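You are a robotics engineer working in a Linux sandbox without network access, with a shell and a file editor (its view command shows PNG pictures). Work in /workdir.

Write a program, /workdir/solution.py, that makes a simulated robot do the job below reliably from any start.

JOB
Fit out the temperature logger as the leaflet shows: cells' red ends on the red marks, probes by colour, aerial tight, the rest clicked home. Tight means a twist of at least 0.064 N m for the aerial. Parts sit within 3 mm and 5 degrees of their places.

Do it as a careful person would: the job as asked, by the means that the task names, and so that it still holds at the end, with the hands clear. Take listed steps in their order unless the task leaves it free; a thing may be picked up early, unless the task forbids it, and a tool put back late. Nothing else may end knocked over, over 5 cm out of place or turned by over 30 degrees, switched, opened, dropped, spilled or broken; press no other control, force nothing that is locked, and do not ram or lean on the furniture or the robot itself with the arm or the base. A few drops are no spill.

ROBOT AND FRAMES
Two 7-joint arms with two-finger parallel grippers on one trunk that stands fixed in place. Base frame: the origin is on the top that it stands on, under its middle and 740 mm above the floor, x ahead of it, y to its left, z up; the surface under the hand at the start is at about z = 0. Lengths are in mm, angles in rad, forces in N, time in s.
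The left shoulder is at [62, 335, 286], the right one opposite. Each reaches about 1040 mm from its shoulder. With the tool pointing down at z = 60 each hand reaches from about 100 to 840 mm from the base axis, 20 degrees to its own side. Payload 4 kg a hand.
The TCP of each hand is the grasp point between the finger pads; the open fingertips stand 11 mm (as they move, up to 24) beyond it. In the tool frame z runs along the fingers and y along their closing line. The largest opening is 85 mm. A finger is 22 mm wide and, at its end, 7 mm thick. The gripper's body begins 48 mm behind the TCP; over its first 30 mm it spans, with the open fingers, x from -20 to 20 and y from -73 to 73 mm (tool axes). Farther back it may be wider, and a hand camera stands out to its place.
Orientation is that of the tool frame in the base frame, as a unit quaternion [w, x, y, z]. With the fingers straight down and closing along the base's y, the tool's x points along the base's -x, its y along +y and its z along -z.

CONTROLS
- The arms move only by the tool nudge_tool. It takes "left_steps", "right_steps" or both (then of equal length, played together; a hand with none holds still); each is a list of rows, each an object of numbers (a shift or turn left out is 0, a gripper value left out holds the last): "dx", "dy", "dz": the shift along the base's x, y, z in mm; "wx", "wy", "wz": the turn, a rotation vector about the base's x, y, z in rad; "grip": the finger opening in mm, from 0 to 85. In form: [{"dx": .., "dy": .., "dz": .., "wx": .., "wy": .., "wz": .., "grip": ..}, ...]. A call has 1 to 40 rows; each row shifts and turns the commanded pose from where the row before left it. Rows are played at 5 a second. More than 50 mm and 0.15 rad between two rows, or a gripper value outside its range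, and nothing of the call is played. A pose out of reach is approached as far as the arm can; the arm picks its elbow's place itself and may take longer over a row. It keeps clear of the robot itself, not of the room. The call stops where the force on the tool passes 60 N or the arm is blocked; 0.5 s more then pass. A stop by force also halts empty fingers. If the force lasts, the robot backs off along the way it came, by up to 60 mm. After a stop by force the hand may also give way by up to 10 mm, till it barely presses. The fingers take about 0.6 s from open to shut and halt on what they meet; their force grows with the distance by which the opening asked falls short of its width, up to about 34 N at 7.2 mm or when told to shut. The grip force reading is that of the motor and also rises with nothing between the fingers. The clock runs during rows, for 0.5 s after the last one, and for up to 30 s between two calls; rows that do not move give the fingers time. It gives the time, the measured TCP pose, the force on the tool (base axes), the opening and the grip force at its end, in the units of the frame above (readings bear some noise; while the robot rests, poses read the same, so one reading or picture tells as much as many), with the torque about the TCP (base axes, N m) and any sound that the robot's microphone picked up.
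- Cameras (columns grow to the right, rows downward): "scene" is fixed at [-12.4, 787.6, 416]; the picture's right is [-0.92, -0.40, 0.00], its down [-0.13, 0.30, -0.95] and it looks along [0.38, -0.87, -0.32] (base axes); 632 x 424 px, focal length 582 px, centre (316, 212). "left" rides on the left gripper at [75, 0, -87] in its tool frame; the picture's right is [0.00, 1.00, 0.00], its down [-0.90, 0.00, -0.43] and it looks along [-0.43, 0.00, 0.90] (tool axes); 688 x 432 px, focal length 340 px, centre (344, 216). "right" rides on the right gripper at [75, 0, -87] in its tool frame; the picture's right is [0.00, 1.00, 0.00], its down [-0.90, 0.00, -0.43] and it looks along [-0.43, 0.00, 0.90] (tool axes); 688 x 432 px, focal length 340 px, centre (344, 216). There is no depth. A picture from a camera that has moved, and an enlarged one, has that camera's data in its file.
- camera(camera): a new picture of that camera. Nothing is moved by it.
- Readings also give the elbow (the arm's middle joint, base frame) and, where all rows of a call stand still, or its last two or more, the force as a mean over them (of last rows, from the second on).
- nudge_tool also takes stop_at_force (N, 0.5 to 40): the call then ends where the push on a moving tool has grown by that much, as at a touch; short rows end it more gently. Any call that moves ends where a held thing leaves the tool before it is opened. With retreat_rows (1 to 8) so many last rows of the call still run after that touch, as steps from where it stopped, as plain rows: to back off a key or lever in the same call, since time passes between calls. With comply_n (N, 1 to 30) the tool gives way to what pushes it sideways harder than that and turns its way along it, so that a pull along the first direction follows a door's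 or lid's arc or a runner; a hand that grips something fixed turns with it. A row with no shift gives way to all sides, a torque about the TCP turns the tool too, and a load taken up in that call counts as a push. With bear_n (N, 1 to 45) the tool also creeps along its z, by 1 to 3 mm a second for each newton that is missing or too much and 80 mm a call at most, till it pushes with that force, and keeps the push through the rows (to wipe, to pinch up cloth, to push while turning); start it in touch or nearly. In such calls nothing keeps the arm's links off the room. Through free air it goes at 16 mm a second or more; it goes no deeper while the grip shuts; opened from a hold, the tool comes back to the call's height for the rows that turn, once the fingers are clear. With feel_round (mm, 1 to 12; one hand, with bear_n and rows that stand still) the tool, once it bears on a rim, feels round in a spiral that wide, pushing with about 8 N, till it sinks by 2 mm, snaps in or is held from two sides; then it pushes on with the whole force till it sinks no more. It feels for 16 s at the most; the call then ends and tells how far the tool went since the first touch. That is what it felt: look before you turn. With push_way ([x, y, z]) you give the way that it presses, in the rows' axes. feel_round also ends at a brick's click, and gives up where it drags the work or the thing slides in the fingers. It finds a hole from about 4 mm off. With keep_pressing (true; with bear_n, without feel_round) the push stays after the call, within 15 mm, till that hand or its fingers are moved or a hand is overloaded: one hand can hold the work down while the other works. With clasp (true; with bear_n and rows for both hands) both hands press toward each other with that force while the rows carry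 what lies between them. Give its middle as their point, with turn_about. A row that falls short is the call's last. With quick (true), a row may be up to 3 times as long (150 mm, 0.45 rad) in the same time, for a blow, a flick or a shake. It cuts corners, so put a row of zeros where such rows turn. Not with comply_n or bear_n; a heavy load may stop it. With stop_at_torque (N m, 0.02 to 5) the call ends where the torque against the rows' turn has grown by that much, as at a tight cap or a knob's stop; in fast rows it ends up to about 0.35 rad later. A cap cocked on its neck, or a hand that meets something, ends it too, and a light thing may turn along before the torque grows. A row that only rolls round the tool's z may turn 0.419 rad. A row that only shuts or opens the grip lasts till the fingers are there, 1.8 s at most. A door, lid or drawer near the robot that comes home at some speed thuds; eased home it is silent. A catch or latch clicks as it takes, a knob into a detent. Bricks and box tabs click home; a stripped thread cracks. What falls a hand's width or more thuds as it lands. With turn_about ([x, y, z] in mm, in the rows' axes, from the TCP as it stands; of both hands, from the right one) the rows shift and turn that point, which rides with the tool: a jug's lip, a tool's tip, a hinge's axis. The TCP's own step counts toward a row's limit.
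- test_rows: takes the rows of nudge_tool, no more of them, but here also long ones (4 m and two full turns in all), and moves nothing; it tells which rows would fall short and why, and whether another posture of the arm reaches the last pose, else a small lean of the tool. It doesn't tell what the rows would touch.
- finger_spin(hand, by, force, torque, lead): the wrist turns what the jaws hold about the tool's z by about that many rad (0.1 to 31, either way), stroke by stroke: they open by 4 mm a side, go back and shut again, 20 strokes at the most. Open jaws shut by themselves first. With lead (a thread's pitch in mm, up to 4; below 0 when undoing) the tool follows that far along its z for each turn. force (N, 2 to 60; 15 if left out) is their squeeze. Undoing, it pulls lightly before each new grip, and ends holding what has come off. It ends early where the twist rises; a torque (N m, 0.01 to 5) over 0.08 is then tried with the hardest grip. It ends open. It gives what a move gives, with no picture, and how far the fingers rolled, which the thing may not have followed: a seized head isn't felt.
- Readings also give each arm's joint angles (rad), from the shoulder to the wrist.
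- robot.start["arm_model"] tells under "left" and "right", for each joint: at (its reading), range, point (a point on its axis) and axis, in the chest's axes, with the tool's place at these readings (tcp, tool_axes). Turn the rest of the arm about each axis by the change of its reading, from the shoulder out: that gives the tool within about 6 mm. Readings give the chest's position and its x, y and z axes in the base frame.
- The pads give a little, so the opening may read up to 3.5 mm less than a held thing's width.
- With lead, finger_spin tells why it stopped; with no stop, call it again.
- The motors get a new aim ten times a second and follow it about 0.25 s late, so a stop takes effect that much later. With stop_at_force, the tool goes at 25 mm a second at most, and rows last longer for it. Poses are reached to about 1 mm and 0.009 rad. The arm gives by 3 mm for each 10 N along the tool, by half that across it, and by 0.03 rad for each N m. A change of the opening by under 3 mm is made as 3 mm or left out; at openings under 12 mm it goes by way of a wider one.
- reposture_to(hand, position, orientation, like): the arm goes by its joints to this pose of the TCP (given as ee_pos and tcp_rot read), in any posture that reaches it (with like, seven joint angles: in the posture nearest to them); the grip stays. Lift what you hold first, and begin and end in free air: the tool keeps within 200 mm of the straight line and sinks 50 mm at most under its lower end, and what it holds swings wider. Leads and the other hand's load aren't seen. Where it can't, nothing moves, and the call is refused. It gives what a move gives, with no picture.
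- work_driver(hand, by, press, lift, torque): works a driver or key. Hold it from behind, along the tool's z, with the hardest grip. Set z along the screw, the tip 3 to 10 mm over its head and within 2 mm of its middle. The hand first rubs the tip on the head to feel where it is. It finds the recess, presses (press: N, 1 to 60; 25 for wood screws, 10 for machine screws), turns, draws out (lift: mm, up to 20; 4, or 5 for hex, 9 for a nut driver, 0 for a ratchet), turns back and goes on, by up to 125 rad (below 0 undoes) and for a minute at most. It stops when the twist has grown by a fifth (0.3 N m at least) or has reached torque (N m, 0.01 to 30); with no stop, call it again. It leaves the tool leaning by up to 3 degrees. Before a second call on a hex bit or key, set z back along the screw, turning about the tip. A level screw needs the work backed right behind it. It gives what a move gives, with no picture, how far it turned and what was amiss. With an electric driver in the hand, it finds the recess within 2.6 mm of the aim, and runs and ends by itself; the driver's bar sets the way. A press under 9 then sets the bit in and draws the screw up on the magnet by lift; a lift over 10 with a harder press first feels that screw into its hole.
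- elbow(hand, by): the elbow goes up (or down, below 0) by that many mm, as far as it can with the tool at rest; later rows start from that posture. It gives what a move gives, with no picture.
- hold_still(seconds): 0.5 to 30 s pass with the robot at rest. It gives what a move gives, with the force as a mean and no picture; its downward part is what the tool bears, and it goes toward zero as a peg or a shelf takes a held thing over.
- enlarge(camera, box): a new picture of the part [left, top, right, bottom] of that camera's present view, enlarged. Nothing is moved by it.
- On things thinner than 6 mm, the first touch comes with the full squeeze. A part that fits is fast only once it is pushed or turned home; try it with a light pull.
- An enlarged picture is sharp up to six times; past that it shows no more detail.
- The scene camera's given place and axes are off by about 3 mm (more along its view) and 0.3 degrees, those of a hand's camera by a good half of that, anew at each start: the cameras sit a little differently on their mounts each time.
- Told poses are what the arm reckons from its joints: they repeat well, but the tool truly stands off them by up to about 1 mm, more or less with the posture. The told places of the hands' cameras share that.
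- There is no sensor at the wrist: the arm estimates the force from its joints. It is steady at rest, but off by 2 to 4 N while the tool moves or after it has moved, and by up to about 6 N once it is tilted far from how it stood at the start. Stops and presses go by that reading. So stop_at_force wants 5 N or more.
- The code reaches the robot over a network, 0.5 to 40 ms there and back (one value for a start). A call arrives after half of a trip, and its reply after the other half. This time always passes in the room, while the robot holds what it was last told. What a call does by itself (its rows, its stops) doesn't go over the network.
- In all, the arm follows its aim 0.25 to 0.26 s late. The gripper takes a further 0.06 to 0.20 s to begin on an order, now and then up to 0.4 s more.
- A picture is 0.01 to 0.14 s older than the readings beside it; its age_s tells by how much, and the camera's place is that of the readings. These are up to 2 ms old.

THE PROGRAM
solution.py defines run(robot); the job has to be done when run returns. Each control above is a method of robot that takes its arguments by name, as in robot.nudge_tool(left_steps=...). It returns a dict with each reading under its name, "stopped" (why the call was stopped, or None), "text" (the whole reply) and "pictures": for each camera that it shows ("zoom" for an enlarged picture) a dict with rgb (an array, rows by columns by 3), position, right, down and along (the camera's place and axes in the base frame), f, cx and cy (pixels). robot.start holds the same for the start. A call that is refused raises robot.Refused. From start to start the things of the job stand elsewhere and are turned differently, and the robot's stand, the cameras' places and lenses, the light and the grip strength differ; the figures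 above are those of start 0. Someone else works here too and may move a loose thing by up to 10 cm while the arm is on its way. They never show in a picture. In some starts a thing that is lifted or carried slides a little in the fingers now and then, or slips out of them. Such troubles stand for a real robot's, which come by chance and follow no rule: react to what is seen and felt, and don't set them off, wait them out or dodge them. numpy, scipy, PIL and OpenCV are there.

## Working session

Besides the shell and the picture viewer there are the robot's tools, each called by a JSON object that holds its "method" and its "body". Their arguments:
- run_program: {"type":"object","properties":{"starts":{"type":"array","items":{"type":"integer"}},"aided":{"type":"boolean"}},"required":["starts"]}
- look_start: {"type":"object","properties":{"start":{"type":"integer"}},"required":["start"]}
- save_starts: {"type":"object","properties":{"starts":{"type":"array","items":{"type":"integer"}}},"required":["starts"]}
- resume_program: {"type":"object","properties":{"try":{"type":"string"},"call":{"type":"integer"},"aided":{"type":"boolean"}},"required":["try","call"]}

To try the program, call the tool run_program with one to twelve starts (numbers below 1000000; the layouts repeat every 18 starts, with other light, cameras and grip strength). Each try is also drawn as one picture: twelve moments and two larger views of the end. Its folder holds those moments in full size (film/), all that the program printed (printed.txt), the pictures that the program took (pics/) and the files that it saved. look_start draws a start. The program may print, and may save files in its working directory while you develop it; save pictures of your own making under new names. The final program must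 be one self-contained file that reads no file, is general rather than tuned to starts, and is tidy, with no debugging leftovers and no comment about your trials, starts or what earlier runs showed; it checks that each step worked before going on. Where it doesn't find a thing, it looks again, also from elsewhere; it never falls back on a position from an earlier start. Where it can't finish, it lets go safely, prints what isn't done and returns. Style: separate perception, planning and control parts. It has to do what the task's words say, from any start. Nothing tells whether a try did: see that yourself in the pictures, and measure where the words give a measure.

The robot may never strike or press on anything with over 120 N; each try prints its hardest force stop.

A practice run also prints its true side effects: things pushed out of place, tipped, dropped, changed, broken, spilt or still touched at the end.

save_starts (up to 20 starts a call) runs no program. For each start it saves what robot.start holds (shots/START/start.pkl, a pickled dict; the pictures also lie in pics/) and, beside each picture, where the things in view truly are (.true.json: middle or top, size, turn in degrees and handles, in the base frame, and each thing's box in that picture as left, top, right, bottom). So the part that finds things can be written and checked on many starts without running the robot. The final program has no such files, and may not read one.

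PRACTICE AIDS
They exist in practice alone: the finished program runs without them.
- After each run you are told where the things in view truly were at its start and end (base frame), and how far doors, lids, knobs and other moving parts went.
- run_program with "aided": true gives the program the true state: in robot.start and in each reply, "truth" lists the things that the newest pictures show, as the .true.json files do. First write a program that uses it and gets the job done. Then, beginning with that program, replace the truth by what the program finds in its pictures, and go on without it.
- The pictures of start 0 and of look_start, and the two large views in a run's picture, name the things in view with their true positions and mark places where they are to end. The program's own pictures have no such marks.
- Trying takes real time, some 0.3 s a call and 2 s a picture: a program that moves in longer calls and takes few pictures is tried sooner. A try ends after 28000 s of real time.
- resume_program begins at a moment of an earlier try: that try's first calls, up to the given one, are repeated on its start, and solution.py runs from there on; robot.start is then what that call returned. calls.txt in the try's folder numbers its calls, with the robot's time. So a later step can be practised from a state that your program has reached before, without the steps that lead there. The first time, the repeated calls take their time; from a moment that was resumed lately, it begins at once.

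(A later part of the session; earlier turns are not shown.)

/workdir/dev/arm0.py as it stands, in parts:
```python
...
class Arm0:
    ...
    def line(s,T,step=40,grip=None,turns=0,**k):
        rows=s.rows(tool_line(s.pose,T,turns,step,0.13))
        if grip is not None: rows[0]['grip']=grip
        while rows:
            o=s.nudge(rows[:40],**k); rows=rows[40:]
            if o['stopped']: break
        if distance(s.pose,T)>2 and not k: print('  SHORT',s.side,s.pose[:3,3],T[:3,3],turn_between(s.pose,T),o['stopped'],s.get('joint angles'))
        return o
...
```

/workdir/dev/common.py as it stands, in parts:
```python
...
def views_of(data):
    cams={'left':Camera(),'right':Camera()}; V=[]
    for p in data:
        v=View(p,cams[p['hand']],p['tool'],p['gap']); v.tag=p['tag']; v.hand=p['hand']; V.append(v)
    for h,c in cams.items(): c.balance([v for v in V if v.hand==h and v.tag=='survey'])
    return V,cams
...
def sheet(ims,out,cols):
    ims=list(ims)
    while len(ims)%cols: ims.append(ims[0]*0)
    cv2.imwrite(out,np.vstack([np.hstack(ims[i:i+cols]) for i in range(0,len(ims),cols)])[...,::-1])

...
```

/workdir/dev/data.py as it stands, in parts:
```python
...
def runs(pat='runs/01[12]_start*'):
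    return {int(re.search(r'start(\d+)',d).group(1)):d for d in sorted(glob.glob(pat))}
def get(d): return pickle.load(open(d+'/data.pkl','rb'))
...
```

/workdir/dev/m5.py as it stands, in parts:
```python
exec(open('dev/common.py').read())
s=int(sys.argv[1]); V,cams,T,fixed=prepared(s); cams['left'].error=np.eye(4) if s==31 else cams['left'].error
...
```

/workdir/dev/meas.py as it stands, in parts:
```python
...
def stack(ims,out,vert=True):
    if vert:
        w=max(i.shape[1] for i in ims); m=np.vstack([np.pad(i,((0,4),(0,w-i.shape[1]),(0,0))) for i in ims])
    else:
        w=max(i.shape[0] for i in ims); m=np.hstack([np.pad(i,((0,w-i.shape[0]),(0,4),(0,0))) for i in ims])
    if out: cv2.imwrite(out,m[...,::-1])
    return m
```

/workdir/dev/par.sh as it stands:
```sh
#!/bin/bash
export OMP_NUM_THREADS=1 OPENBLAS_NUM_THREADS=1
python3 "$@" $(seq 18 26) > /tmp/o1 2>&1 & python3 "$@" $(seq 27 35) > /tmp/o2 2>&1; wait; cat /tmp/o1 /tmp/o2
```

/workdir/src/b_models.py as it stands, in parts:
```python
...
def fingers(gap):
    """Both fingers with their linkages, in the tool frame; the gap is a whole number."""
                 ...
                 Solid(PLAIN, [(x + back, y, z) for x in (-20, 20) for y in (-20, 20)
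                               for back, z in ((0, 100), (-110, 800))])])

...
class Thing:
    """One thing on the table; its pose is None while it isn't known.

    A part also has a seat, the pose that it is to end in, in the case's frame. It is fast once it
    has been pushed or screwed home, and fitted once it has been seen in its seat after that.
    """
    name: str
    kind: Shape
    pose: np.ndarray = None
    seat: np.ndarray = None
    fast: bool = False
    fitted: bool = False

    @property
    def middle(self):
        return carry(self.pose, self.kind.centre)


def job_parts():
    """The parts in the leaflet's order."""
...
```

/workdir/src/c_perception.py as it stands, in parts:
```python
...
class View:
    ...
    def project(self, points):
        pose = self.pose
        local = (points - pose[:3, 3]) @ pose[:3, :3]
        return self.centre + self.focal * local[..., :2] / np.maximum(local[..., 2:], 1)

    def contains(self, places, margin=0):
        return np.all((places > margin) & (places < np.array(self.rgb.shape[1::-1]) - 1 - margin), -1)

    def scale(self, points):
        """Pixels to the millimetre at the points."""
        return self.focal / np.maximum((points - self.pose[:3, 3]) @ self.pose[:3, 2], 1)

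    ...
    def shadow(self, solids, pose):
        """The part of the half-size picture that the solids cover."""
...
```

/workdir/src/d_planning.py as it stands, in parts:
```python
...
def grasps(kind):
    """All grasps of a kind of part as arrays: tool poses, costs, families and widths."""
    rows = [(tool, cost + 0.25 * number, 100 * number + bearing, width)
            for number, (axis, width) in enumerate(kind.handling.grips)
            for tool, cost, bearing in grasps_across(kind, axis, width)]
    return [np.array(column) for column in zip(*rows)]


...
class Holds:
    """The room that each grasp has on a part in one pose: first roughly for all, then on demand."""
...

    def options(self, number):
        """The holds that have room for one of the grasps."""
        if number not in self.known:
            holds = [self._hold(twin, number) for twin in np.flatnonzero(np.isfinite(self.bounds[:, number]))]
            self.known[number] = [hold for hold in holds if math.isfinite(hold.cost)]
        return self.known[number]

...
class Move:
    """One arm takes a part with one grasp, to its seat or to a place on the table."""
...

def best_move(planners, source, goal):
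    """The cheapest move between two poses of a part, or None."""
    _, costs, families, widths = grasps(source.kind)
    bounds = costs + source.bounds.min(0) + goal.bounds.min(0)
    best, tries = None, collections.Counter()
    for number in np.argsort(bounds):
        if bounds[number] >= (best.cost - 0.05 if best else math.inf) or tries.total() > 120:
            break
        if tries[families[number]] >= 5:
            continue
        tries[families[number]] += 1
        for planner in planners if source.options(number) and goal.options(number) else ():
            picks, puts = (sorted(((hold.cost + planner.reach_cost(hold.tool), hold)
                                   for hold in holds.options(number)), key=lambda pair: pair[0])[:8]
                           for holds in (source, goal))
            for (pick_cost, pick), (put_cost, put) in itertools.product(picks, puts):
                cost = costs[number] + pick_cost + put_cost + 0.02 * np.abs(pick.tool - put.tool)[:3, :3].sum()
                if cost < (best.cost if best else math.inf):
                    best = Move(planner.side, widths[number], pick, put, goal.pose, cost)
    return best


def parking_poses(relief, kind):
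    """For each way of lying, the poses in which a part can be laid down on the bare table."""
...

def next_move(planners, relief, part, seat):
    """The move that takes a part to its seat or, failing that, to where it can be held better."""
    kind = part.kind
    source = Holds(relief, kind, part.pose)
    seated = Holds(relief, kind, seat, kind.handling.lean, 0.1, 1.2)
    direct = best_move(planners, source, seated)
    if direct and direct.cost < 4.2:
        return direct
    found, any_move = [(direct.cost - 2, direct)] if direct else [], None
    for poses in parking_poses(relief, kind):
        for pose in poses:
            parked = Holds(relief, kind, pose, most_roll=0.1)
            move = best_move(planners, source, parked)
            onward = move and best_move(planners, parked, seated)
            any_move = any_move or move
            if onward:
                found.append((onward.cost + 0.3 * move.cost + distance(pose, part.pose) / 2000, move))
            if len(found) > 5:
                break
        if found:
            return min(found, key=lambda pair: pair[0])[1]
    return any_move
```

View /workdir/view/a.png

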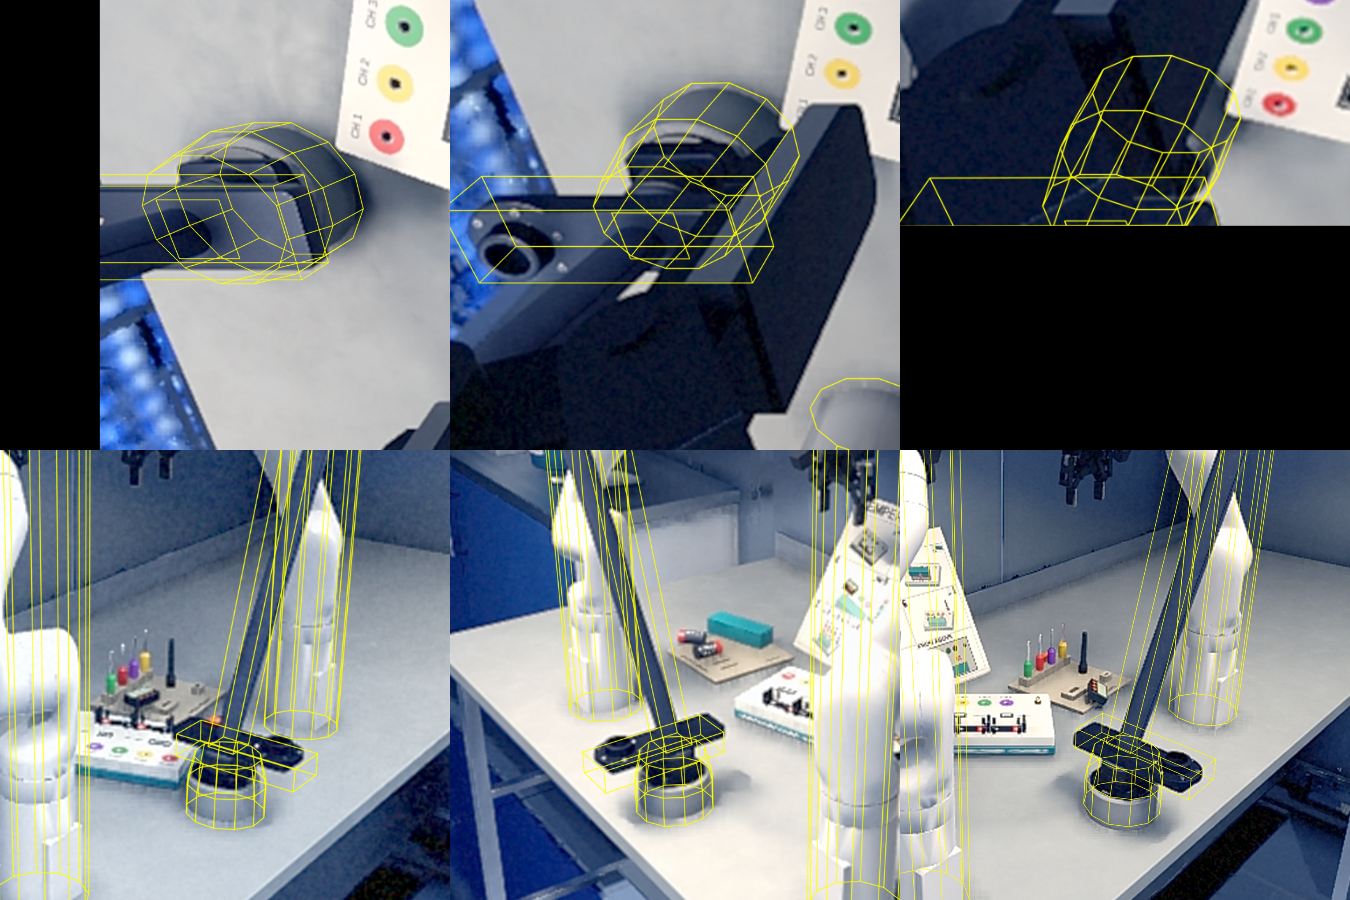

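```bash
cd /workdir && python - <<'EOF'
p='/workdir/src/b_models.py'; s=open(p).read()
s=s.replace("((0, 100), (-110, 800))","((0, 100), (-150, 800))"); open(p,'w').write(s)
p='/workdir/src/d_planning.py'; s=open(p).read()
a=s.index('def next_move(')
s=s[:a]+'''def next_move(planners, relief, part, seat):
    """The move that takes a part to its seat, or first to where it can be held much better."""
    kind = part.kind
    source = Holds(relief, kind, part.pose)
    seated = Holds(relief, kind, seat, kind.handling.lean, 0.1, 1.2)
    direct = best_move(planners, source, seated)
    if direct and direct.cost < seated.least + 1.6:
        return direct
    best, best_cost, any_move = direct, direct.cost - 1.2 if direct else math.inf, None
    for poses in parking_poses(relief, kind):
        for pose in poses:
            parked = Holds(relief, kind, pose, most_roll=0.1)
            onward = best_move(planners, parked, seated, best_cost - 0.3)
            move = (onward or not (any_move or best)) and best_move(planners, source, parked)
            any_move = any_move or move
            if onward and move and onward.cost + 0.3 * move.cost < best_cost:
                best, best_cost = move, onward.cost + 0.3 * move.cost
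        if best:
            return best
    return any_move
'''
s=s.replace('''def best_move(planners, source, goal):
    """The cheapest move between two poses of a part, or None."""''','''def best_move(planners, source, goal, limit=math.inf):
    """The cheapest move between two poses of a part that costs less than the limit, or None."""''')
s=s.replace("if bounds[number] >= (best.cost - 0.05 if best else math.inf) or tries.total() > 120:","if bounds[number] >= limit - 0.05 or tries.total() > 120:")
s=s.replace('''                if cost < (best.cost if best else math.inf):
                    best = Move(planner.side, widths[number], pick, put, goal.pose, cost)''','''                if cost < limit:
                    best, limit = Move(planner.side, widths[number], pick, put, goal.pose, cost), cost''')
s=s.replace('''    def options(self, number):''','''    @property
    def least(self):
        """No move to or from this pose can cost less."""
        return (grasps(self.kind)[1] + self.bounds).min()

    def options(self, number):''')
open(p,'w').write(s)
EOF
time dev/par.sh dev/p2.py | grep -v "aerial right seat"
```

```text
18
   memory stick right PARK [ 460. -448.    6.] w 45 cost 1.67 pick 0.01 put 0.00 lean 0 0 tip [-4.   3.  11.5] gaps 57 57 4.7s
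   memory stick right seat w 19 cost 2.73 pick 0.58 put 0.77 lean 56 33 tip [ 0.  -5.4 10.7] gaps 31 31 1.8s
19
   display left PARK [320.  38.   8.] w 54 cost 1.22 pick 0.24 put 0.09 lean 16 16 tip [0.  6.6 1.4] gaps 66 66 1.8s
   memory stick right PARK [ 468. -392.    6.] w 19 cost 1.34 pick 0.09 put 0.14 lean 13 22 tip [ 0.  -1.2 20.8] gaps 31 31 4.4s
   memory stick right seat w 19 cost 3.14 pick 0.58 put 0.77 lean 56 33 tip [ 0.  -5.4 10.7] gaps 31 31 1.8s
   aerial right PARK [ 380. -320.    0.] w 17 cost 1.33 pick 0.15 put 0.15 lean 22 22 tip [ 0.6 -1.1  6.6] gaps 29 29 1.9s
20
  (bad pose display module )
   first cell left seat w 26 cost 1.57 pick 0.14 put 0.57 lean 22 22 tip [ 4.9 -0.   1.5] gaps 38 38 1.0s
   second cell right seat w 26 cost 1.99 pick 0.00 put 0.15 lean 0 0 tip [ 8.6  0.  -0.5] gaps 38 38 0.7s
   cover left seat w 42 cost 1.89 pick 0.06 put 0.31 lean 8 11 tip [-1.6 -0.   7.7] gaps 54 54 0.4s
   display right PARK [ 460. -258.    8.] w 54 cost 1.37 pick 0.14 put 0.32 lean 22 38 tip [ 0.  -0.7  4. ] gaps 66 66 3.4s
   memory stick right PARK [ 468. -392.    6.] w 45 cost 1.87 pick 0.15 put 0.08 lean 0 11 tip [ 0.3  1.3 11.5] gaps 57 57 3.4s
   memory stick right seat w 19 cost 2.94 pick 0.58 put 0.77 lean 56 33 tip [ 0.  -5.4 10.7] gaps 31 31 1.7s
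   aerial left seat w 17 cost 2.83 pick 0.00 put 0.00 lean 0 0 tip [-0.  -0.  14.9] gaps 29 29 0.2s
21
   display right PARK [ 401. -459.    8.] w 54 cost 1.15 pick 0.26 put 0.19 lean 33 27 tip [-0.   6.8  3.4] gaps 66 66 2.5s
   memory stick right PARK [440.  48.   6.] w 19 cost 1.00 pick 0.10 put 0.03 lean 16 0 tip [ 0.   3.2 13. ] gaps 31 31 2.8s
   memory stick left seat w 19 cost 2.72 pick 0.58 put 0.77 lean 56 33 tip [ 0.  -5.4 10.7] gaps 31 31 1.7s
22
   display right PARK [ 340. -462.    8.] w 54 cost 1.08 pick 0.26 put 0.19 lean 33 27 tip [-0.  -6.8  3.4] gaps 66 66 4.3s
   memory stick right PARK [ 340. -448.    6.] w 45 cost 1.72 pick 0.20 put 0.00 lean 2 0 tip [ 0.   3.  11.5] gaps 57 57 3.8s
   memory stick right seat w 19 cost 3.22 pick 0.58 put 0.77 lean 56 33 tip [ 0.  -5.4 10.7] gaps 31 31 1.6s
23
   memory stick left PARK [452. 468.   6.] w 19 cost 2.35 pick 0.39 put 0.16 lean 21 22 tip [-0.   0.5  8.1] gaps 31 31 4.6s
   memory stick left seat w 19 cost 3.31 pick 0.58 put 0.77 lean 56 33 tip [ 0.  -5.4 10.7] gaps 31 31 1.7s
   aerial left seat w 17 cost 3.02 pick 0.00 put 0.00 lean 0 0 tip [-0.   0.  14.9] gaps 29 29 0.2s
24
   display left seat w 54 cost 1.66 pick 0.03 put 0.43 lean 6 22 tip [0.  8.8 7.6] gaps 66 66 0.1s
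   memory stick right PARK [ 468. -412.    6.] w 45 cost 2.45 pick 0.25 put 0.05 lean 4 11 tip [-8.4  1.1 11.5] gaps 57 57 3.0s
   memory stick right seat w 19 cost 2.88 pick 0.58 put 0.77 lean 56 33 tip [ 0.  -5.4 10.7] gaps 31 31 1.5s
25
   memory stick left PARK [468. 392.   6.] w 19 cost 1.34 pick 0.11 put 0.00 lean 17 0 tip [-0.   1.8 17. ] gaps 31 31 4.2s
   memory stick left seat w 19 cost 2.91 pick 0.58 put 0.77 lean 56 33 tip [ 0.  -5.4 10.7] gaps 31 31 1.7s
26
   memory stick right seat w 19 cost 3.67 pick 0.59 put 1.21 lean 45 44 tip [ 0.   5.3 16.6] gaps 31 31 1.8s
27
   display left PARK [220. 418.   8.] w 54 cost 2.12 pick 0.00 put 0.70 lean 0 61 tip [ 0.  -7.8  8. ] gaps 66 66 4.0s
   memory stick left PARK [460. 428.   6.] w 45 cost 2.94 pick 0.17 put 0.00 lean 2 0 tip [-8.   3.  11.5] gaps 57 57 4.6s
   memory stick left seat w 19 cost 2.68 pick 0.58 put 0.77 lean 56 33 tip [ 0.  -5.4 10.7] gaps 31 31 1.7s
28
   display left seat w 54 cost 2.33 pick 0.74 put 0.16 lean 40 11 tip [0.  7.9 6.7] gaps 66 66 1.5s
   memory stick right PARK [ 468. -412.    6.] w 45 cost 2.16 pick 0.15 put 0.00 lean 0 0 tip [ 8.  -3.  11.5] gaps 57 57 3.7s
   memory stick right seat w 19 cost 2.88 pick 0.58 put 0.77 lean 56 33 tip [ 0.  -5.4 10.7] gaps 31 31 1.8s
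29
   display right seat w 54 cost 2.02 pick 0.03 put 0.79 lean 6 22 tip [0.  0.4 7.1] gaps 66 66 0.1s
   memory stick right PARK [208.   8.   6.] w 19 cost 0.73 pick 0.12 put 0.00 lean 19 0 tip [ 0.   1.8 17. ] gaps 31 31 2.3s
   memory stick left seat w 19 cost 3.03 pick 0.67 put 0.77 lean 56 33 tip [-0.  -4.6  9.5] gaps 31 31 1.7s
30
   memory stick left PARK [ 452. -172.    6.] w 19 cost 2.43 pick 0.32 put 0.00 lean 12 0 tip [-0.   0.4 17. ] gaps 31 31 5.2s
   memory stick right seat w 19 cost 2.87 pick 0.58 put 0.77 lean 56 33 tip [ 0.  -5.4 10.7] gaps 31 31 1.7s
31
   memory stick left PARK [ 452. -232.    6.] w 19 cost 3.50 pick 0.34 put 0.05 lean 11 11 tip [-0.  -2.   8.4] gaps 31 31 4.0s
   memory stick right seat w 19 cost 2.78 pick 0.58 put 0.77 lean 56 33 tip [ 0.  -5.4 10.7] gaps 31 31 1.7s
   aerial left seat w 17 cost 3.12 pick 0.00 put 0.00 lean 0 0 tip [ 0.   0.  14.9] gaps 29 29 0.3s
32
   display left seat w 54 cost 2.09 pick 0.03 put 0.43 lean 6 22 tip [-0.   8.8  7.6] gaps 66 66 0.1s
   memory stick right PARK [ 448. -432.    6.] w 45 cost 4.70 pick 0.54 put 0.86 lean 36 56 tip [ 2.3 -3.3 11.5] gaps 57 57 3.3s
   memory stick right seat w 19 cost 2.85 pick 0.58 put 0.77 lean 56 33 tip [ 0.  -5.4 10.7] gaps 31 31 1.7s
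33
   display right seat w 54 cost 1.70 pick 0.03 put 0.79 lean 6 22 tip [0.  0.4 7.1] gaps 66 66 0.1s
   memory stick left PARK [360. 128.   6.] w 45 cost 3.29 pick 0.41 put 0.18 lean 2 11 tip [ 3.7 -2.1 11.5] gaps 57 57 3.2s
   memory stick left seat w 19 cost 2.69 pick 0.58 put 0.77 lean 56 33 tip [ 0.  -5.4 10.7] gaps 31 31 1.7s
34
35
  (bad pose display module )
   display right PARK [418.   0.   8.] w 54 cost 1.03 pick 0.07 put 0.32 lean 13 38 tip [ 0.  -7.3  5. ] gaps 66 66 3.5s
   memory stick right PARK [ 460. -428.    6.] w 45 cost 1.77 pick 0.36 put 0.00 lean 12 0 tip [ 0.   3.  11.5] gaps 57 57 3.5s
   memory stick right seat w 19 cost 3.08 pick 0.67 put 0.77 lean 56 33 tip [-0.  -4.6  9.5] gaps 31 31 1.8s
real	1m56.147s
user	3m44.180s
sys	0m0.723s
```

```bash
cd /workdir && cat > dev/m6.py <<'EOF'
exec(open('dev/common.py').read())
ims=[]
for s in runs():
    data,T=get(runs()[s]); V,cams=views_of(data); S=[v for v in V if v.tag=='survey']
    xs,ys=np.meshgrid(np.arange(1000,-200,-5.),np.arange(950,-950,-5.),indexing='ij'); P=np.stack([xs,ys,0*xs],-1)
    best=np.full(xs.shape,1e9); out=np.zeros((*xs.shape,3),np.uint8)
    for v in S:
        uv=v.project(P).astype(np.float32); im=cv2.remap(v.rgb,uv,None,cv2.INTER_LINEAR)
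        sh=v.shadow(v.fingers.kind.solids,v.fingers.pose); hid=cv2.remap(sh.astype(np.uint8),uv/2,None,cv2.INTER_NEAREST)>0
        d=np.linalg.norm(P-v.pose[:3,3],axis=-1)+1e9*(~v.contains(uv)|hid|(v.scale(P)>5))
        out[d<best]=im[d<best]; best=np.minimum(best,d)
    out=(255*(out/255.)**0.6).astype(np.uint8)
    f=lambda x,y:(int((950-y)/5),int((1000-x)/5))
    cv2.rectangle(out,f(460,460),f(200,-460),(255,255,0),1); cv2.line(out,f(700,900),f(700,-900),(255,0,0),1); cv2.putText(out,str(s),(5,235),0,0.6,(255,255,0),2)
    ims.append(out)
sheet(ims,'view/a.png',4)
EOF
python dev/m6.py
```

```text
(no output)
```

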